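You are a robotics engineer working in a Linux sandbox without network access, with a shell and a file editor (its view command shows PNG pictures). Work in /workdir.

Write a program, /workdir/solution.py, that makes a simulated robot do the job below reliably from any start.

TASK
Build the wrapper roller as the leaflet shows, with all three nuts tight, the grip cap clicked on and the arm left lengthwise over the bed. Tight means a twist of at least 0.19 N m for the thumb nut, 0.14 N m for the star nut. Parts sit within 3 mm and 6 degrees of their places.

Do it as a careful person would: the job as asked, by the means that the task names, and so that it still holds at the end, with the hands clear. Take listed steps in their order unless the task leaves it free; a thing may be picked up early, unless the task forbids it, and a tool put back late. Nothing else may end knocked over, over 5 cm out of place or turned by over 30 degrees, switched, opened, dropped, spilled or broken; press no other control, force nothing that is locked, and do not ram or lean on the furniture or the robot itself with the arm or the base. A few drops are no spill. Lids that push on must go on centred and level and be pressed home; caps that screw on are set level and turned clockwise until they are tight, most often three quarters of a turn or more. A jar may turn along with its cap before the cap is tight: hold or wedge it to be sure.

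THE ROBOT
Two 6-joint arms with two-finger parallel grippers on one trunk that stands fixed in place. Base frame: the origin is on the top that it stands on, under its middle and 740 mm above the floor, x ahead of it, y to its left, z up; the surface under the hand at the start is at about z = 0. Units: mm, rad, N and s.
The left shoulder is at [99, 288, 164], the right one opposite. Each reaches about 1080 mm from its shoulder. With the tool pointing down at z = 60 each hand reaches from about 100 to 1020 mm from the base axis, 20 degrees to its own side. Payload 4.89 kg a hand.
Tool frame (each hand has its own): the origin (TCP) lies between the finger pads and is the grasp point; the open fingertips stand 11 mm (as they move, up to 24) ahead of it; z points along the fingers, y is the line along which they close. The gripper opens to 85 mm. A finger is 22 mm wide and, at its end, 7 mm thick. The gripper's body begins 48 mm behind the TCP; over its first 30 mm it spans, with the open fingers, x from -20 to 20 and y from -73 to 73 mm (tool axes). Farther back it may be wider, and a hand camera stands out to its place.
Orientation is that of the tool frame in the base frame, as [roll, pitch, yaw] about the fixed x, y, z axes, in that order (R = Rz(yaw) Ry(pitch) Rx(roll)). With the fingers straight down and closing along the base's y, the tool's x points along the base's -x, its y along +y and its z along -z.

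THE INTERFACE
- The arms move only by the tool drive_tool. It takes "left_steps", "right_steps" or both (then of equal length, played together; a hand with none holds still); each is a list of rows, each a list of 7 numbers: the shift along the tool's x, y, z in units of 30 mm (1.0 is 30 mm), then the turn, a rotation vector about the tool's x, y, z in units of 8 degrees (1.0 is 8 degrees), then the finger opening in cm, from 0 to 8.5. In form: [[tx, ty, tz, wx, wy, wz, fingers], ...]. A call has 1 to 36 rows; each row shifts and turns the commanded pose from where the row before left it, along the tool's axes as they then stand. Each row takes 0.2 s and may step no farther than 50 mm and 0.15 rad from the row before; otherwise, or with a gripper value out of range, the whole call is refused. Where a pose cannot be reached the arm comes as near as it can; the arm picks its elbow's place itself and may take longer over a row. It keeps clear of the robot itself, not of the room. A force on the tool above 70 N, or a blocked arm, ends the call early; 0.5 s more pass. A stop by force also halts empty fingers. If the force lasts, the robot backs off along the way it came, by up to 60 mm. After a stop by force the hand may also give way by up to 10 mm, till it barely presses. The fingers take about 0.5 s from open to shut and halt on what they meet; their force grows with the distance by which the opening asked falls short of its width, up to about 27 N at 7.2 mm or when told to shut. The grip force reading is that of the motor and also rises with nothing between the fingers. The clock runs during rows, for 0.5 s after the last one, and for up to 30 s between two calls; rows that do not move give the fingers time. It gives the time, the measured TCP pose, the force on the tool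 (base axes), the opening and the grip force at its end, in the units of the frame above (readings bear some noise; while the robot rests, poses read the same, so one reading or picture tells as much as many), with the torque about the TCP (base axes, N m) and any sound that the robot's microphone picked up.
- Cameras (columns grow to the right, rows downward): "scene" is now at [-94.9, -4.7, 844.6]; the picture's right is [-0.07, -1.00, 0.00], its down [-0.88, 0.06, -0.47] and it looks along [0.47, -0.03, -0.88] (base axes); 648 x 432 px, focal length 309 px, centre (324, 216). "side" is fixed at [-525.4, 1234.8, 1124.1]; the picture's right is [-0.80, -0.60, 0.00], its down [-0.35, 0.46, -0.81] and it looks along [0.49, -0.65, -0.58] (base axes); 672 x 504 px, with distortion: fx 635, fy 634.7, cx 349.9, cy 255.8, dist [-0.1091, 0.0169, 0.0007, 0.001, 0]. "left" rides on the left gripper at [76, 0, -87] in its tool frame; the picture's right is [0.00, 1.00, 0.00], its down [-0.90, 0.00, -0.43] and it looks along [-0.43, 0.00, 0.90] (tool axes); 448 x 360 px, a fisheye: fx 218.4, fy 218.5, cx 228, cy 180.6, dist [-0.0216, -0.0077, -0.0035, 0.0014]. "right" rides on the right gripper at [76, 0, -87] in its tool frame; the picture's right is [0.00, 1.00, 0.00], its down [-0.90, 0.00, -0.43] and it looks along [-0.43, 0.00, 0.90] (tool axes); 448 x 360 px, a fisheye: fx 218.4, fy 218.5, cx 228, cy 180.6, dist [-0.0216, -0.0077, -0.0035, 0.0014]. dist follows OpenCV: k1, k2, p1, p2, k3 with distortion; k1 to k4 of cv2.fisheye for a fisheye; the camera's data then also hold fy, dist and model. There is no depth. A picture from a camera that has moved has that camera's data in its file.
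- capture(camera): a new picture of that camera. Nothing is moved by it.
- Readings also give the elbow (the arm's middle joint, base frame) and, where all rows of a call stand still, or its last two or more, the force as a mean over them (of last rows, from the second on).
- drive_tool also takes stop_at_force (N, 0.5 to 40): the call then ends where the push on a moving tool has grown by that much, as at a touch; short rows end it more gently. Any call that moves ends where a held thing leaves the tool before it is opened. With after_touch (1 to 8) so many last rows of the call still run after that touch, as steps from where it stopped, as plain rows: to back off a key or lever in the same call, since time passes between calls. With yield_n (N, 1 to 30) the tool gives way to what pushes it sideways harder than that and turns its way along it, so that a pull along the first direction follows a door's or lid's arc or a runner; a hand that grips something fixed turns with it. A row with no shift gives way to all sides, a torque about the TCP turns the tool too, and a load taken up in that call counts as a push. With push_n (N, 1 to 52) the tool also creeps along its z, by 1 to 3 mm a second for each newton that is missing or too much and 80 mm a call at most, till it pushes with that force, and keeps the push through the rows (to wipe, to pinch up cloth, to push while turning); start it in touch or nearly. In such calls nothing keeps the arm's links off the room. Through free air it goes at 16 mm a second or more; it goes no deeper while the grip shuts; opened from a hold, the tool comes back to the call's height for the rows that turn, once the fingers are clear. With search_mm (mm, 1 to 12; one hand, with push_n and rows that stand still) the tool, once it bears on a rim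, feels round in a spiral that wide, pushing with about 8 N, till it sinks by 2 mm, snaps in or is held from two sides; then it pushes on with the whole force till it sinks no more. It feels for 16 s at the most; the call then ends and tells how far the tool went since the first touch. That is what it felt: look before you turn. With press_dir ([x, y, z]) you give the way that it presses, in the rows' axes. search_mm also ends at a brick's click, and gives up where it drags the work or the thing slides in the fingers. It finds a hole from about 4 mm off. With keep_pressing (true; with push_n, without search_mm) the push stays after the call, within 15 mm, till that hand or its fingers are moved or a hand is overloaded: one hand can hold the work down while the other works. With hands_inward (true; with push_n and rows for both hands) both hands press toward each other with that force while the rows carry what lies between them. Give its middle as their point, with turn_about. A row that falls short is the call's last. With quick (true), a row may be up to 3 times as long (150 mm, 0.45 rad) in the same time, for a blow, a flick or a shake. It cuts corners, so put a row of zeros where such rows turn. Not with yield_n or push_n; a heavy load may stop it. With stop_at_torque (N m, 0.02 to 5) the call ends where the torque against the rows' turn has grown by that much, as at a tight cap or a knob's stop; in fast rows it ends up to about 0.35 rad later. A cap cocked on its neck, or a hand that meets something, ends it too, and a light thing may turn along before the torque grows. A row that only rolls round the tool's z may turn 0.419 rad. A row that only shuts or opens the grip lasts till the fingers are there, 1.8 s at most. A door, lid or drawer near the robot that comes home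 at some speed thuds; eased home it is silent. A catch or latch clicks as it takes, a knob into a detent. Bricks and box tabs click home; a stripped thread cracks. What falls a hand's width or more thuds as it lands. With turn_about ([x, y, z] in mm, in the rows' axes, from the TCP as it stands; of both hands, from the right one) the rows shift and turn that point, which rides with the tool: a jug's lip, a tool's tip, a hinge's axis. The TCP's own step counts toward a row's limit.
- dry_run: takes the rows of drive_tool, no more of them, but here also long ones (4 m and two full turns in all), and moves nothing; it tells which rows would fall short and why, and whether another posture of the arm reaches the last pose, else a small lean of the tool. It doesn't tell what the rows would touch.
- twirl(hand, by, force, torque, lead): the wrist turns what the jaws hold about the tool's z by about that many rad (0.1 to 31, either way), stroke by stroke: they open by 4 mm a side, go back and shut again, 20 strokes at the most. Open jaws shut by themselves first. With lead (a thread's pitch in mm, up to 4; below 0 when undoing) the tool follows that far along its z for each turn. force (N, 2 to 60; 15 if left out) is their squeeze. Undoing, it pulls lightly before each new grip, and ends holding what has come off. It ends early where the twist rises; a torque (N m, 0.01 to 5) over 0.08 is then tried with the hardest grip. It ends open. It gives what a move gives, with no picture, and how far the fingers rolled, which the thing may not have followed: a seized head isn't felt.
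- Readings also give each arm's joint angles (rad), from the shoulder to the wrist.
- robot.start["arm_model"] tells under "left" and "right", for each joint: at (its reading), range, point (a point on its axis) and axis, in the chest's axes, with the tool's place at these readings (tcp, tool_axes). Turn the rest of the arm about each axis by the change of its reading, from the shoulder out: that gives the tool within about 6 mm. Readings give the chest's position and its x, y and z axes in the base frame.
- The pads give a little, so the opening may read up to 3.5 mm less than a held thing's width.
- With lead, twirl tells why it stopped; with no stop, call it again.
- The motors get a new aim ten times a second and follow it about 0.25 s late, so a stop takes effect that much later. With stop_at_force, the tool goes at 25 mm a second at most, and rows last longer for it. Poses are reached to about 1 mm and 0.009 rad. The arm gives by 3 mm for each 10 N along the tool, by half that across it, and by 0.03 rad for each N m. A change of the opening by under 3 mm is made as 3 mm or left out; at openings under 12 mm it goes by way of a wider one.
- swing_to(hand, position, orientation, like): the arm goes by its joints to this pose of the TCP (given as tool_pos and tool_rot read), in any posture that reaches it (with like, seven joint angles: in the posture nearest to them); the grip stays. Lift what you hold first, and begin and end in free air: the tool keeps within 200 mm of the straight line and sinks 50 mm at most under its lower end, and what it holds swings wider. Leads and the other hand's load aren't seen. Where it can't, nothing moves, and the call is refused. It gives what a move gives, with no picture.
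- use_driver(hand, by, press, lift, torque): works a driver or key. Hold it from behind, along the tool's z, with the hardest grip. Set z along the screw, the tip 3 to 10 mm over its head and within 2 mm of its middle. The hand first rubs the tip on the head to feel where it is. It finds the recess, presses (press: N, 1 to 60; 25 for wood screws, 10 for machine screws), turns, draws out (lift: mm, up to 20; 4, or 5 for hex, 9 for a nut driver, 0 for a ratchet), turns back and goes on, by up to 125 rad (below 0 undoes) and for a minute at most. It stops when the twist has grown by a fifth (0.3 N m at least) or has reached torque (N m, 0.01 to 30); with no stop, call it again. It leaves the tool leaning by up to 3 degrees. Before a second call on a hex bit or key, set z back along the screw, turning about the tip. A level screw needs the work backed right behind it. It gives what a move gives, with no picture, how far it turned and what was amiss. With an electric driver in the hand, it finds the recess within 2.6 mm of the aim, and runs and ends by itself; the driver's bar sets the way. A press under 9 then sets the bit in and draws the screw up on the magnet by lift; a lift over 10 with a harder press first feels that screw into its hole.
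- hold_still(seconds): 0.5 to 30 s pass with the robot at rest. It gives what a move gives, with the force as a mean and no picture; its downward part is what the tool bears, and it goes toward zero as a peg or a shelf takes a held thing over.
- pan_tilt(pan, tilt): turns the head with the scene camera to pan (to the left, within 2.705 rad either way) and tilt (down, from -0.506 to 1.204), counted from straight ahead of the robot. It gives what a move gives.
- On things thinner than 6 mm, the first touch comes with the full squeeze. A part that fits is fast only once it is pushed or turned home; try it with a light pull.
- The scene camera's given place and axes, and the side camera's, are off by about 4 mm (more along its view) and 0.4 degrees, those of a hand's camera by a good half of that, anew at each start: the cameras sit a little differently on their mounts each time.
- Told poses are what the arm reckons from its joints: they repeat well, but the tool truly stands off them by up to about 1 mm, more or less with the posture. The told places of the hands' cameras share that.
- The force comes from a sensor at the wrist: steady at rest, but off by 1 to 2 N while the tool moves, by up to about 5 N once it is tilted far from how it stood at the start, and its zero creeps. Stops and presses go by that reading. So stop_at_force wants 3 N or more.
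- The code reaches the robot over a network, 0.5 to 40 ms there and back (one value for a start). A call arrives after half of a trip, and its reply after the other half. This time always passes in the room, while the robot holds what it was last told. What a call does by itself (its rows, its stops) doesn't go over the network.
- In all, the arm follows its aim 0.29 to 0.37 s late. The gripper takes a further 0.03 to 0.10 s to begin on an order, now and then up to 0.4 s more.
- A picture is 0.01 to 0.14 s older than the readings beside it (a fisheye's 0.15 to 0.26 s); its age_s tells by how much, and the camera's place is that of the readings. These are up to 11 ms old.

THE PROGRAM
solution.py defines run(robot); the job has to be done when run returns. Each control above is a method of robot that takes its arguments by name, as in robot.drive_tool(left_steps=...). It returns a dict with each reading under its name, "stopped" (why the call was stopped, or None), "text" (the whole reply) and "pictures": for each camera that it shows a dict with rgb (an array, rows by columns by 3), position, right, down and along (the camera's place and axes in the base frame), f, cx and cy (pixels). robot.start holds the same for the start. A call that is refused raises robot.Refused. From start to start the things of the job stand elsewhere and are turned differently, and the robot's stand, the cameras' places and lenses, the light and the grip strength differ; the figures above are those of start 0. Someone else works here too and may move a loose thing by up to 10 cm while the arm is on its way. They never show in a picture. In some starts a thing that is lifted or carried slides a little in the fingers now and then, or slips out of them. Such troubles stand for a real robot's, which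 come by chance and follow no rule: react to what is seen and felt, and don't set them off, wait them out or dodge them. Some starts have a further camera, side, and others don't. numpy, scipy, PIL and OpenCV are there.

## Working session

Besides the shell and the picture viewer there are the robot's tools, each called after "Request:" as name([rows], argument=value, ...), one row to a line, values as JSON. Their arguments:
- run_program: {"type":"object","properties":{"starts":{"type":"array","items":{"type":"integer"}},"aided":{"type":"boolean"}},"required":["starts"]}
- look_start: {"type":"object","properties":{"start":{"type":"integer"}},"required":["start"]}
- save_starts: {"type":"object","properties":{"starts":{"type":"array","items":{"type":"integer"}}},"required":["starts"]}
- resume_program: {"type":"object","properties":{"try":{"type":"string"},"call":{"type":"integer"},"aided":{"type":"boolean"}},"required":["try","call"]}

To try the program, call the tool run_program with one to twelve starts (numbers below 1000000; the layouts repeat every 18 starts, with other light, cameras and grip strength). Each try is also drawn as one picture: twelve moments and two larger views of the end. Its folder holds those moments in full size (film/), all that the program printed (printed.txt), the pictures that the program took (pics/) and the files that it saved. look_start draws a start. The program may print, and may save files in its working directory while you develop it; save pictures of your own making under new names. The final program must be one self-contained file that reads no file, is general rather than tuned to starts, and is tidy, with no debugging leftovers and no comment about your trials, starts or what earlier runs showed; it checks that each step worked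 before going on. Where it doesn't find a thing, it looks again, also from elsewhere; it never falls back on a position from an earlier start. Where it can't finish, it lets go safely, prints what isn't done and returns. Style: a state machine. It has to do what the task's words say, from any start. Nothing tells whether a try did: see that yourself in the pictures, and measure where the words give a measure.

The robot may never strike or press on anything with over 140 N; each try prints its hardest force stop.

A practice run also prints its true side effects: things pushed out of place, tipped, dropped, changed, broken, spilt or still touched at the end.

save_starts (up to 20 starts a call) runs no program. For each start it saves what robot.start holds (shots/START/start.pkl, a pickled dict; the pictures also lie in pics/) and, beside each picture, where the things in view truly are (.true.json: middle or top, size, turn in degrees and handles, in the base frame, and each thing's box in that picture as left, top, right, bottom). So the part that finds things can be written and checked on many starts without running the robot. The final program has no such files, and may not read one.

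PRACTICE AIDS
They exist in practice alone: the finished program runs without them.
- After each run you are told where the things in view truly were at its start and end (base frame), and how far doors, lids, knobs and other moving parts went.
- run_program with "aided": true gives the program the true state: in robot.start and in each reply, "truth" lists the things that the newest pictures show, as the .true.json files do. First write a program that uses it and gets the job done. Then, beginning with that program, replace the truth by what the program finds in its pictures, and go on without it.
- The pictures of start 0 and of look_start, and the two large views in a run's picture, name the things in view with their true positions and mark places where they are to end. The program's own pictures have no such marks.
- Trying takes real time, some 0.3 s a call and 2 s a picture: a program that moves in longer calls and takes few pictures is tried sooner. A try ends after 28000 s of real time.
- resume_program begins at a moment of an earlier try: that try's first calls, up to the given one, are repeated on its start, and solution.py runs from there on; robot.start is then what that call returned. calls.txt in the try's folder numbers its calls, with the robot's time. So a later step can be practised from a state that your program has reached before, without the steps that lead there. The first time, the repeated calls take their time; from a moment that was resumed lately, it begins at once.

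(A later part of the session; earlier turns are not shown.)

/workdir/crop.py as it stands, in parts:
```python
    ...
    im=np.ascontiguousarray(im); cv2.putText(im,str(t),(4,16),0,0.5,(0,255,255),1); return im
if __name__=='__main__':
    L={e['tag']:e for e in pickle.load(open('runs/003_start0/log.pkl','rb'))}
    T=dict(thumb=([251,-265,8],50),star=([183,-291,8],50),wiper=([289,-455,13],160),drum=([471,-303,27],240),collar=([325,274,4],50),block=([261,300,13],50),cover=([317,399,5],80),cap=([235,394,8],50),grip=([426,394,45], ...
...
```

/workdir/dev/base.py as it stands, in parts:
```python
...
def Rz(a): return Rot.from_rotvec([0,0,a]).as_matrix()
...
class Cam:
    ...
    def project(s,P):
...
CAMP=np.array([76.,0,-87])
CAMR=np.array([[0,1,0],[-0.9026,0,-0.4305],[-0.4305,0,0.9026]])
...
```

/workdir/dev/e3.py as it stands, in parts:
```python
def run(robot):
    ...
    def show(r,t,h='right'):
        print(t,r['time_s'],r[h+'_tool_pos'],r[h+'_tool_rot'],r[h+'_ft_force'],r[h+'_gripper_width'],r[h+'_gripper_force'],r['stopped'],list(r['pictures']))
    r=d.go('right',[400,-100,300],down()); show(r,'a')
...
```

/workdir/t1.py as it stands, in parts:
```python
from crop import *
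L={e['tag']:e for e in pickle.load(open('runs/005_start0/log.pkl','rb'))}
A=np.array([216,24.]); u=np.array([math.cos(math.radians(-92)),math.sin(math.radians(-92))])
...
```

View /workdir/v/a.png

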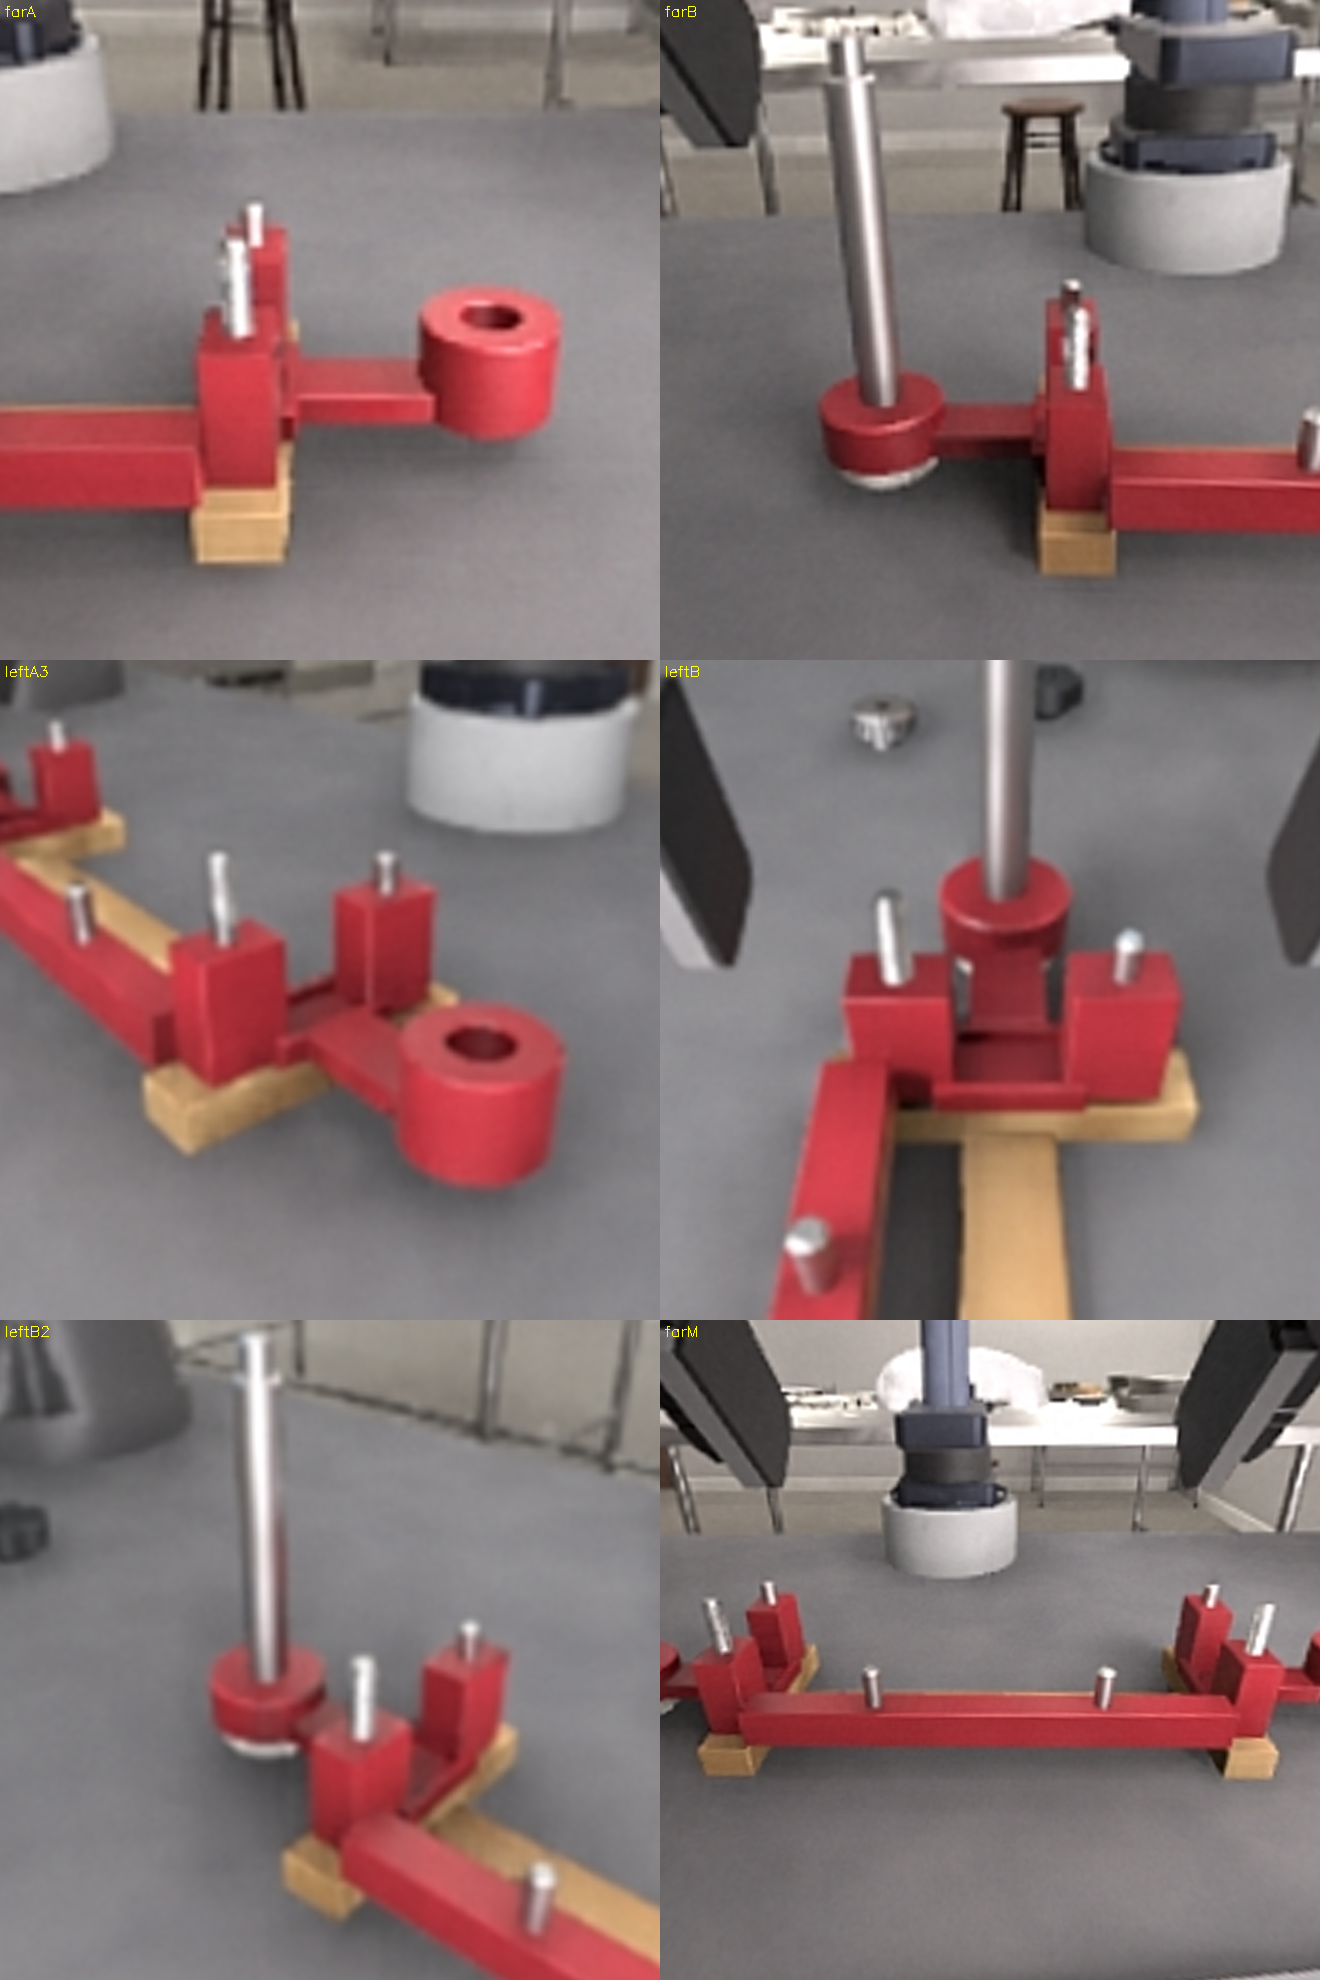

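View /workdir/v/b.png

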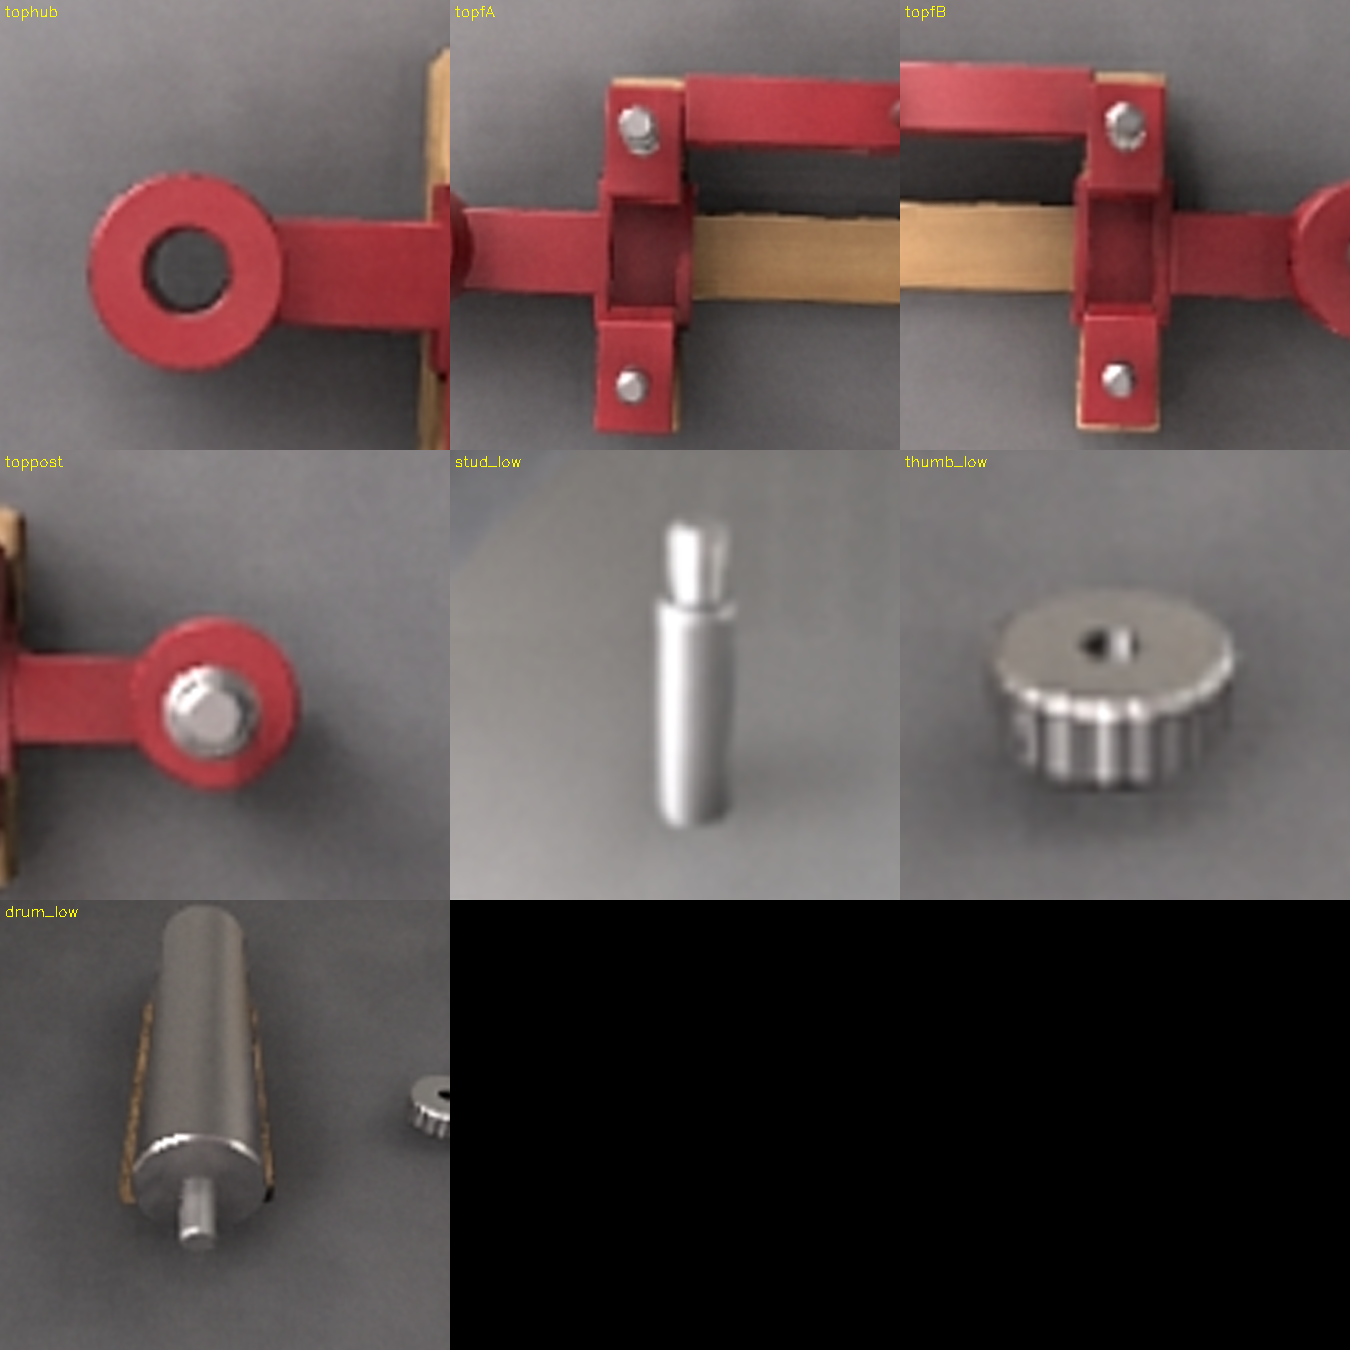

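```bash
cd /workdir; cat > dev/geo.py <<'E'
import sys; sys.path.insert(0,'/workdir/dev')
from base import *
from scipy.optimize import least_squares
from scipy.ndimage import gaussian_filter1d
class Box:
    def __init__(s,x0,x1,y0,y1,z0,z1): s.lo=np.array([min(x0,x1),min(y0,y1),z0],float); s.hi=np.array([max(x0,x1),max(y0,y1),z1],float)
    def edges(s,eye,counts=None,step=1.5):
        out=[]
        for a in range(3):
            b,c=(a+1)%3,(a+2)%3
            for pb in (s.lo[b],s.hi[b]):
                for pc in (s.lo[c],s.hi[c]):
                    n=next(counts) if counts else max(2,int((s.hi[a]-s.lo[a])/step))
                    P=np.empty((n,3)); P[:,a]=s.lo[a]+(s.hi[a]-s.lo[a])*(np.arange(n)+.5)/n; P[:,b]=pb; P[:,c]=pc
                    T=np.zeros((n,3)); T[:,a]=1; out.append((P,T))
        return out
    def hides(s,P,D,m=0.05):
        with np.errstate(all='ignore'):
            a=(s.lo+m-P)/D; b=(s.hi-m-P)/D
        t0=np.minimum(a,b).max(1); t1=np.maximum(a,b).min(1)
        return (t0<t1)&(t1>0)&(t0<1)
class Cyl:
    def __init__(s,x,y,r,z0,z1,bore=0.,hole=False): s.c=np.array([x,y],float); s.r=r; s.z0=z0; s.z1=z1; s.bore=bore; s.hole=hole
    def edges(s,eye,counts=None,step=1.5):
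        out=[]
        rings=[(s.r,s.z1)] if s.hole else [(s.r,s.z0),(s.r,s.z1)]+([(s.bore,s.z1)] if s.bore else [])
        for r,z in rings:
            n=next(counts) if counts else max(16,int(2*np.pi*r/step)); a=np.arange(n)*2*np.pi/n
            out.append((np.c_[s.c[0]+r*np.cos(a),s.c[1]+r*np.sin(a),np.full(n,z)],np.c_[-np.sin(a),np.cos(a),0*a]))
        if not s.hole:
            d=eye[:2]-s.c; h=math.atan2(d[1],d[0]); w=math.acos(min(1,s.r/max(1e-6,np.hypot(*d))))
            for a in (h+w,h-w):
                n=next(counts) if counts else max(2,int((s.z1-s.z0)/step))
                z=s.z0+(s.z1-s.z0)*(np.arange(n)+.5)/n
                out.append((np.c_[np.full(n,s.c[0]+s.r*math.cos(a)),np.full(n,s.c[1]+s.r*math.sin(a)),z],np.tile([0,0,1.],(n,1))))
        return out
    def hides(s,P,D,m=0.05):
        if s.hole: return np.zeros(len(P),bool)
        q=P[:,:2]-s.c; d=D[:,:2]; A=(d*d).sum(1)+1e-12; B=(q*d).sum(1); C=(q*q).sum(1)-(s.r-m)**2
        disc=B*B-A*C; rt=np.sqrt(np.maximum(disc,0))
        with np.errstate(all='ignore'):
            a=(s.z0+m-P[:,2])/D[:,2]; b=(s.z1-m-P[:,2])/D[:,2]
        t0=np.maximum((-B-rt)/A,np.minimum(a,b)); t1=np.minimum((-B+rt)/A,np.maximum(a,b))
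        return (disc>0)&(t0<t1)&(t1>0)&(t0<1)
def fingers(w):
    out=[Box(-38,38,-38,38,-140,-60),Box(-20,20,-45,45,-70,-48)]
    tip=np.interp(w,[0,20,32,40,50,60,70,85],[24.4,24.2,23.4,22.4,20.9,18.7,16.1,11])
    for sg in(-1,1):
        out+=[Box(-12.5,12.5,sg*(w/2-1),sg*(w/2+9),tip-40,tip+1.5),Box(-20,20,sg*(w/2-1),sg*(w/2+33),-70,tip-36)]
    return out
def corrected(p,e):
    c=Cam(p); c.pos=c.pos+e[:3]@c.R; c.R=Rot.from_rotvec(e[3:6]).as_matrix().T@c.R
    if len(e)>6: c.f*=1+e[6]; c.fy*=1+e[6]
    return c
def samples(solids,eye,counts=None):
    it=iter(counts) if counts else None
    E=[e for s in solids for e in s.edges(eye,it)]
    return np.vstack([e[0] for e in E]),np.vstack([e[1] for e in E]),[len(e[0]) for e in E]
def visible(solids,P,cam,R,t,w):
    eye=(cam.pos-t)@R; vis=np.ones(len(P),bool)
    for s in solids: vis&=~s.hides(P,eye-P)
    W=P@R.T+t; Q=(W-cam.pos)@cam.R.T@CAMR+CAMP
    for s in fingers(w): vis&=~s.hides(Q,CAMP-Q)
    uv=cam.project(W); vis&=(np.hypot(uv[:,0]-cam.cx,uv[:,1]-cam.cy)<205)&(uv[:,1]>6)&(uv[:,1]<330)
    return vis
def measure(cam,W,TW,eid,reach):
    uv=cam.project(W); d=cam.project(W+0.2*TW)-uv; ln=np.linalg.norm(d,axis=1); d/=ln[:,None]+1e-9; n=np.c_[d[:,1],-d[:,0]]
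    s=np.arange(-reach-1,reach+1.01,0.25); q=(uv[:,None]+s[None,:,None]*n[:,None]).astype(np.float32)
    I=cv2.remap(cam.rgb.astype(np.float32),q[...,0],q[...,1],cv2.INTER_CUBIC)
    G=gaussian_filter1d(I,2.0,axis=1,order=1)*4
    for k in np.unique(eid):
        m=eid==k; G[m]=gaussian_filter1d(G[m],1.0,axis=0,mode='nearest')
    g=np.linalg.norm(G,axis=2)
    pk=np.zeros_like(g,bool); pk[:,4:-4]=(g[:,4:-4]>=g[:,3:-5])&(g[:,4:-4]>g[:,5:-3])
    sc=g*pk*np.exp(-0.5*(s/reach)**2); j=sc.argmax(1); i=np.arange(len(j)); j=np.clip(j,1,len(s)-2)
    a,b,c=g[i,j-1],g[i,j],g[i,j+1]; off=s[j]+0.25*0.5*(a-c)/(a-2*b+c-1e-9)
    wt=np.clip((b-4)/20,0,1)*(sc[i,j]>0)*np.clip(ln/0.2/cam.f*np.linalg.norm(W-cam.pos,axis=1)*2,0,1)
    return uv+off[:,None]*n,n,wt
def overlay(cam,uv,k=4,col=(0,255,0),pad=12):
    x0,y0=np.maximum(uv.min(0).astype(int)-pad,0); x1,y1=uv.max(0).astype(int)+pad
    im=cv2.resize(cam.rgb[y0:y1,x0:x1,::-1],None,fx=k,fy=k,interpolation=cv2.INTER_CUBIC)
    for p in uv: cv2.circle(im,tuple(np.round(((p-[x0,y0]+.5)*k-.5)*16).astype(int)),10,col,-1,cv2.LINE_AA,4)
    return im
E
cat > dims.py <<'E'
import sys; sys.path.insert(0,'dev')
from geo import *
from crop import grid,lab
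D0=dict(hr=15,hb=6.7,hz0=11,hz1=34,nw=9,nz0=13,nz1=19,fa=52,fb=238,fw=7.5,fi=11.5,fo=32,fz0=10,fz1=42,lw=9.5,ll=14,lz=19,pv=23,pr=3,pz=50,sr=3,sz=64,
        b0=24,b1=38,bz0=10,bz1=25,be=7.5,wa=105,wb=185,wv=31,wr=3,wz=37,post=290,br=17,kz0=11,kz1=25,qr=6,qz=109,tr=4,tz=119,ps=23)
def arm(d):
    S=[Cyl(0,0,d['hr'],d['hz0'],d['hz1'],d['hb']),Cyl(d['post'],0,d['br'],d['kz0'],d['kz1']),Cyl(d['post'],0,d['qr'],d['kz1']-3,d['qz']),Cyl(d['post'],0,d['tr'],d['qz']-3,d['tz'])]
    S+=[Box(11,d['fa']-d['lw']+1,-d['nw'],d['nw'],d['nz0'],d['nz1']),Box(d['fb']+d['lw']-1,d['post']-12,-d['nw'],d['nw'],d['nz0'],d['nz1'])]
    S+=[Box(d['fa']+d['be'],d['fb']-d['be'],d['b0'],d['b1'],d['bz0'],d['bz1'])]
    for u in (d['fa'],d['fb']):
        for sg in (-1,1):
            S+=[Box(u-d['fw'],u+d['fw'],sg*d['fi'],sg*d['fo'],d['fz0'],d['fz1']),Box(u+sg*d['fw'],u+sg*d['lw'],-d['ll'],d['ll'],d['fz0'],d['lz'])]
        S+=[Cyl(u,-d['pv'],d['pr'],d['fz1']-2,d['pz']),Cyl(u,d['ps'],d['sr'],d['fz1']-2,d['sz'])]
    for u in (d['wa'],d['wb']): S+=[Cyl(u,d['wv'],d['wr'],d['bz1']-2,d['wz'])]
    return S
def solve(model,D0,views,pose0,E,free_cam=True,reaches=(5,4,3,2,1.5,1.5),fixed=(),camfirst=2):
    keys=[k for k in D0 if k not in fixed]; D=dict(D0); pose=np.array(pose0,float); E={h:e.copy() for h,e in E.items()}
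    for it,reach in enumerate(reaches):
        obs=[]; S=model(D); R=Rz(pose[2]); t=np.r_[pose[:2],0]
        for e in views:
            cam=corrected(e['pic'],E[e['cam']]); eye=(cam.pos-t)@R
            P,T,cnt=samples(S,eye); eid=np.repeat(np.arange(len(cnt)),cnt)
            vis=visible(S,P,cam,R,t,e['read'][e['cam']+'_gripper_width'])&(np.linalg.norm(P-eye,axis=1)<270)
            if vis.sum()<10: continue
            q,n,w=measure(cam,P[vis]@R.T+t,T[vis]@R.T,eid[vis],reach); obs.append((e,eye,cnt,vis,q,n,w))
        ks=keys if it>=camfirst else []
        def unpack(x):
            d=dict(D); d.update(zip(ks,x[17:])); return x[:3],({'left':x[3:10],'right':x[10:17]} if free_cam else E),d
        cache={}
        def res(x):
            p,EE,d=unpack(x); out=[]; key=tuple(x[17:])
            if key not in cache:
                S=model(d); cache[key]=[samples(S,eye,cnt)[0][vis] for e,eye,cnt,vis,q,n,w in obs]
            for (e,eye,cnt,vis,q,n,w),P in zip(obs,cache[key]):
                out.append(w*((corrected(e['pic'],EE[e['cam']]).project(P@Rz(p[2]).T+[p[0],p[1],0])-q)*n).sum(1))
            pri=np.r_[x[3:17]/np.tile([3,3,3,.01,.01,.01,.003],2),(x[17:]-np.array([D0[k] for k in ks]))/2]
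            return np.concatenate(out),pri
        x=np.r_[pose,E['left'],E['right'],[D[k] for k in ks]]
        h=np.r_[.01,.01,1e-4,np.tile([.01]*3+[1e-4]*4,2),[.01]*len(ks)]
        r,pr=res(x); J=np.array([(np.concatenate(res(x+h[i]*np.eye(len(x))[i]))-np.r_[r,pr])/h[i] for i in range(len(x))]).T
        dx=np.zeros(len(x)); r0=np.r_[r,pr]
        for _ in range(15):
            rr=r0+J@dx; W=np.r_[1/(1+(rr[:len(r)]/(0.2*reach+.1))**2),np.ones(len(pr))]
            dx=-np.linalg.solve(J.T@(J*W[:,None])+1e-6*np.eye(len(x)),J.T@(W*r0))
        pose,E,D=unpack(x+dx)
        print(it,len(r),'med',np.median(np.abs(r[r!=0])).round(3),pose.round(3))
    for h in E: print(h,E[h][:3].round(2),np.degrees(E[h][3:6]).round(3),E[h][6].round(4))
    print({k:round(float(v),1) for k,v in D.items()})
    ims=[]
    for e,eye,cnt,vis,q,n,w in obs:
        cam=corrected(e['pic'],E[e['cam']]); P=samples(model(D),eye,cnt)[0][vis]
        ims.append((e['tag'],overlay(cam,cam.project(P@Rz(pose[2]).T+[pose[0],pose[1],0]))))
    return pose,E,D,ims
L3=pickle.load(open('runs/003_start0/log.pkl','rb')); L5=pickle.load(open('runs/005_start0/log.pkl','rb'))
if __name__=='__main__':
    V=[e for e in L5 if e['tag'][:3] in('far','top','lef')]+L3[:11]+[e for e in L3 if e['tag'] in('stud_side2',)]
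    pose,E,D,ims=solve(arm,D0,V,[218.1,170,math.radians(-92)],dict(left=np.zeros(7),right=np.zeros(7)),reaches=(6,5,4,4,3,3,2,2,1.5,1.5))
    pickle.dump((pose,E,D),open('arm_dims.pkl','wb'))
    for t,im in ims: cv2.imwrite(f'v/o_{t}.png',im)
E
time python3 dims.py
```

```text
0 26272 med 2.192 [216.157 170.403  -1.601]
1 26138 med 0.774 [216.085 170.508  -1.6  ]
2 26103 med 0.685 [216.09  170.797  -1.599]
3 25408 med 0.465 [216.114 170.775  -1.599]
4 25596 med 0.427 [216.151 170.746  -1.599]
5 25604 med 0.414 [216.162 170.743  -1.599]
6 25526 med 0.366 [216.205 170.731  -1.599]
7 25458 med 0.353 [216.216 170.734  -1.599]
8 25549 med 0.316 [216.253 170.729  -1.599]
9 25593 med 0.31 [216.26  170.734  -1.599]
left [ 0.59 -0.31  1.83] [-0.32   0.173  0.253] -0.0136
right [-2.14  1.88 -0.11] [-0.11   0.116 -0.196] 0.0027
{'hr': 14.8, 'hb': 6.6, 'hz0': 11.9, 'hz1': 33.4, 'nw': 8.9, 'nz0': 12.1, 'nz1': 18.4, 'fa': 52.3, 'fb': 238.1, 'fw': 7.0, 'fi': 11.7, 'fo': 31.7, 'fz0': 11.9, 'fz1': 41.8, 'lw': 9.3, 'll': 16.0, 'lz': 18.1, 'pv': 21.9, 'pr': 2.5, 'pz': 49.9, 'sr': 2.4, 'sz': 61.1, 'b0': 24.5, 'b1': 38.0, 'bz0': 12.1, 'bz1': 25.3, 'be': 7.4, 'wa': 105.2, 'wb': 185.2, 'wv': 31.0, 'wr': 2.8, 'wz': 39.0, 'post': 290.6, 'br': 16.8, 'kz0': 11.8, 'kz1': 25.0, 'qr': 6.0, 'qz': 109.7, 'tr': 3.1, 'tz': 119.1, 'ps': 22.3}
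real	0m25.706s
user	0m27.071s
sys	0m0.320s
```

```bash
cd /workdir; cat > pack.py <<'E'
import sys,cv2,numpy as np
def pack(ims,W=1400):
    rows=[];cur=[];w=0
    for im in ims:
        if im.shape[1]>W: im=cv2.resize(im,None,fx=W/im.shape[1],fy=W/im.shape[1],interpolation=cv2.INTER_AREA)[:,:W]
        if w+im.shape[1]>W: rows.append(cur);cur=[];w=0
        cur.append(im); w+=im.shape[1]
    rows.append(cur); out=[]
    for r in rows:
        h=max(i.shape[0] for i in r); c=np.zeros((h,W,3),np.uint8); x=0
        for i in r: c[:i.shape[0],x:x+i.shape[1]]=i; x+=i.shape[1]
        out.append(c)
    return np.vstack(out)
if __name__=='__main__': cv2.imwrite(sys.argv[1],pack([cv2.imread(f) for f in sys.argv[2:]]))
E
python3 pack.py v/a.png v/o_farA.png v/o_farB.png v/o_topfA.png v/o_leftA3.png v/o_leftB2.png
```

```text
(no output)
```

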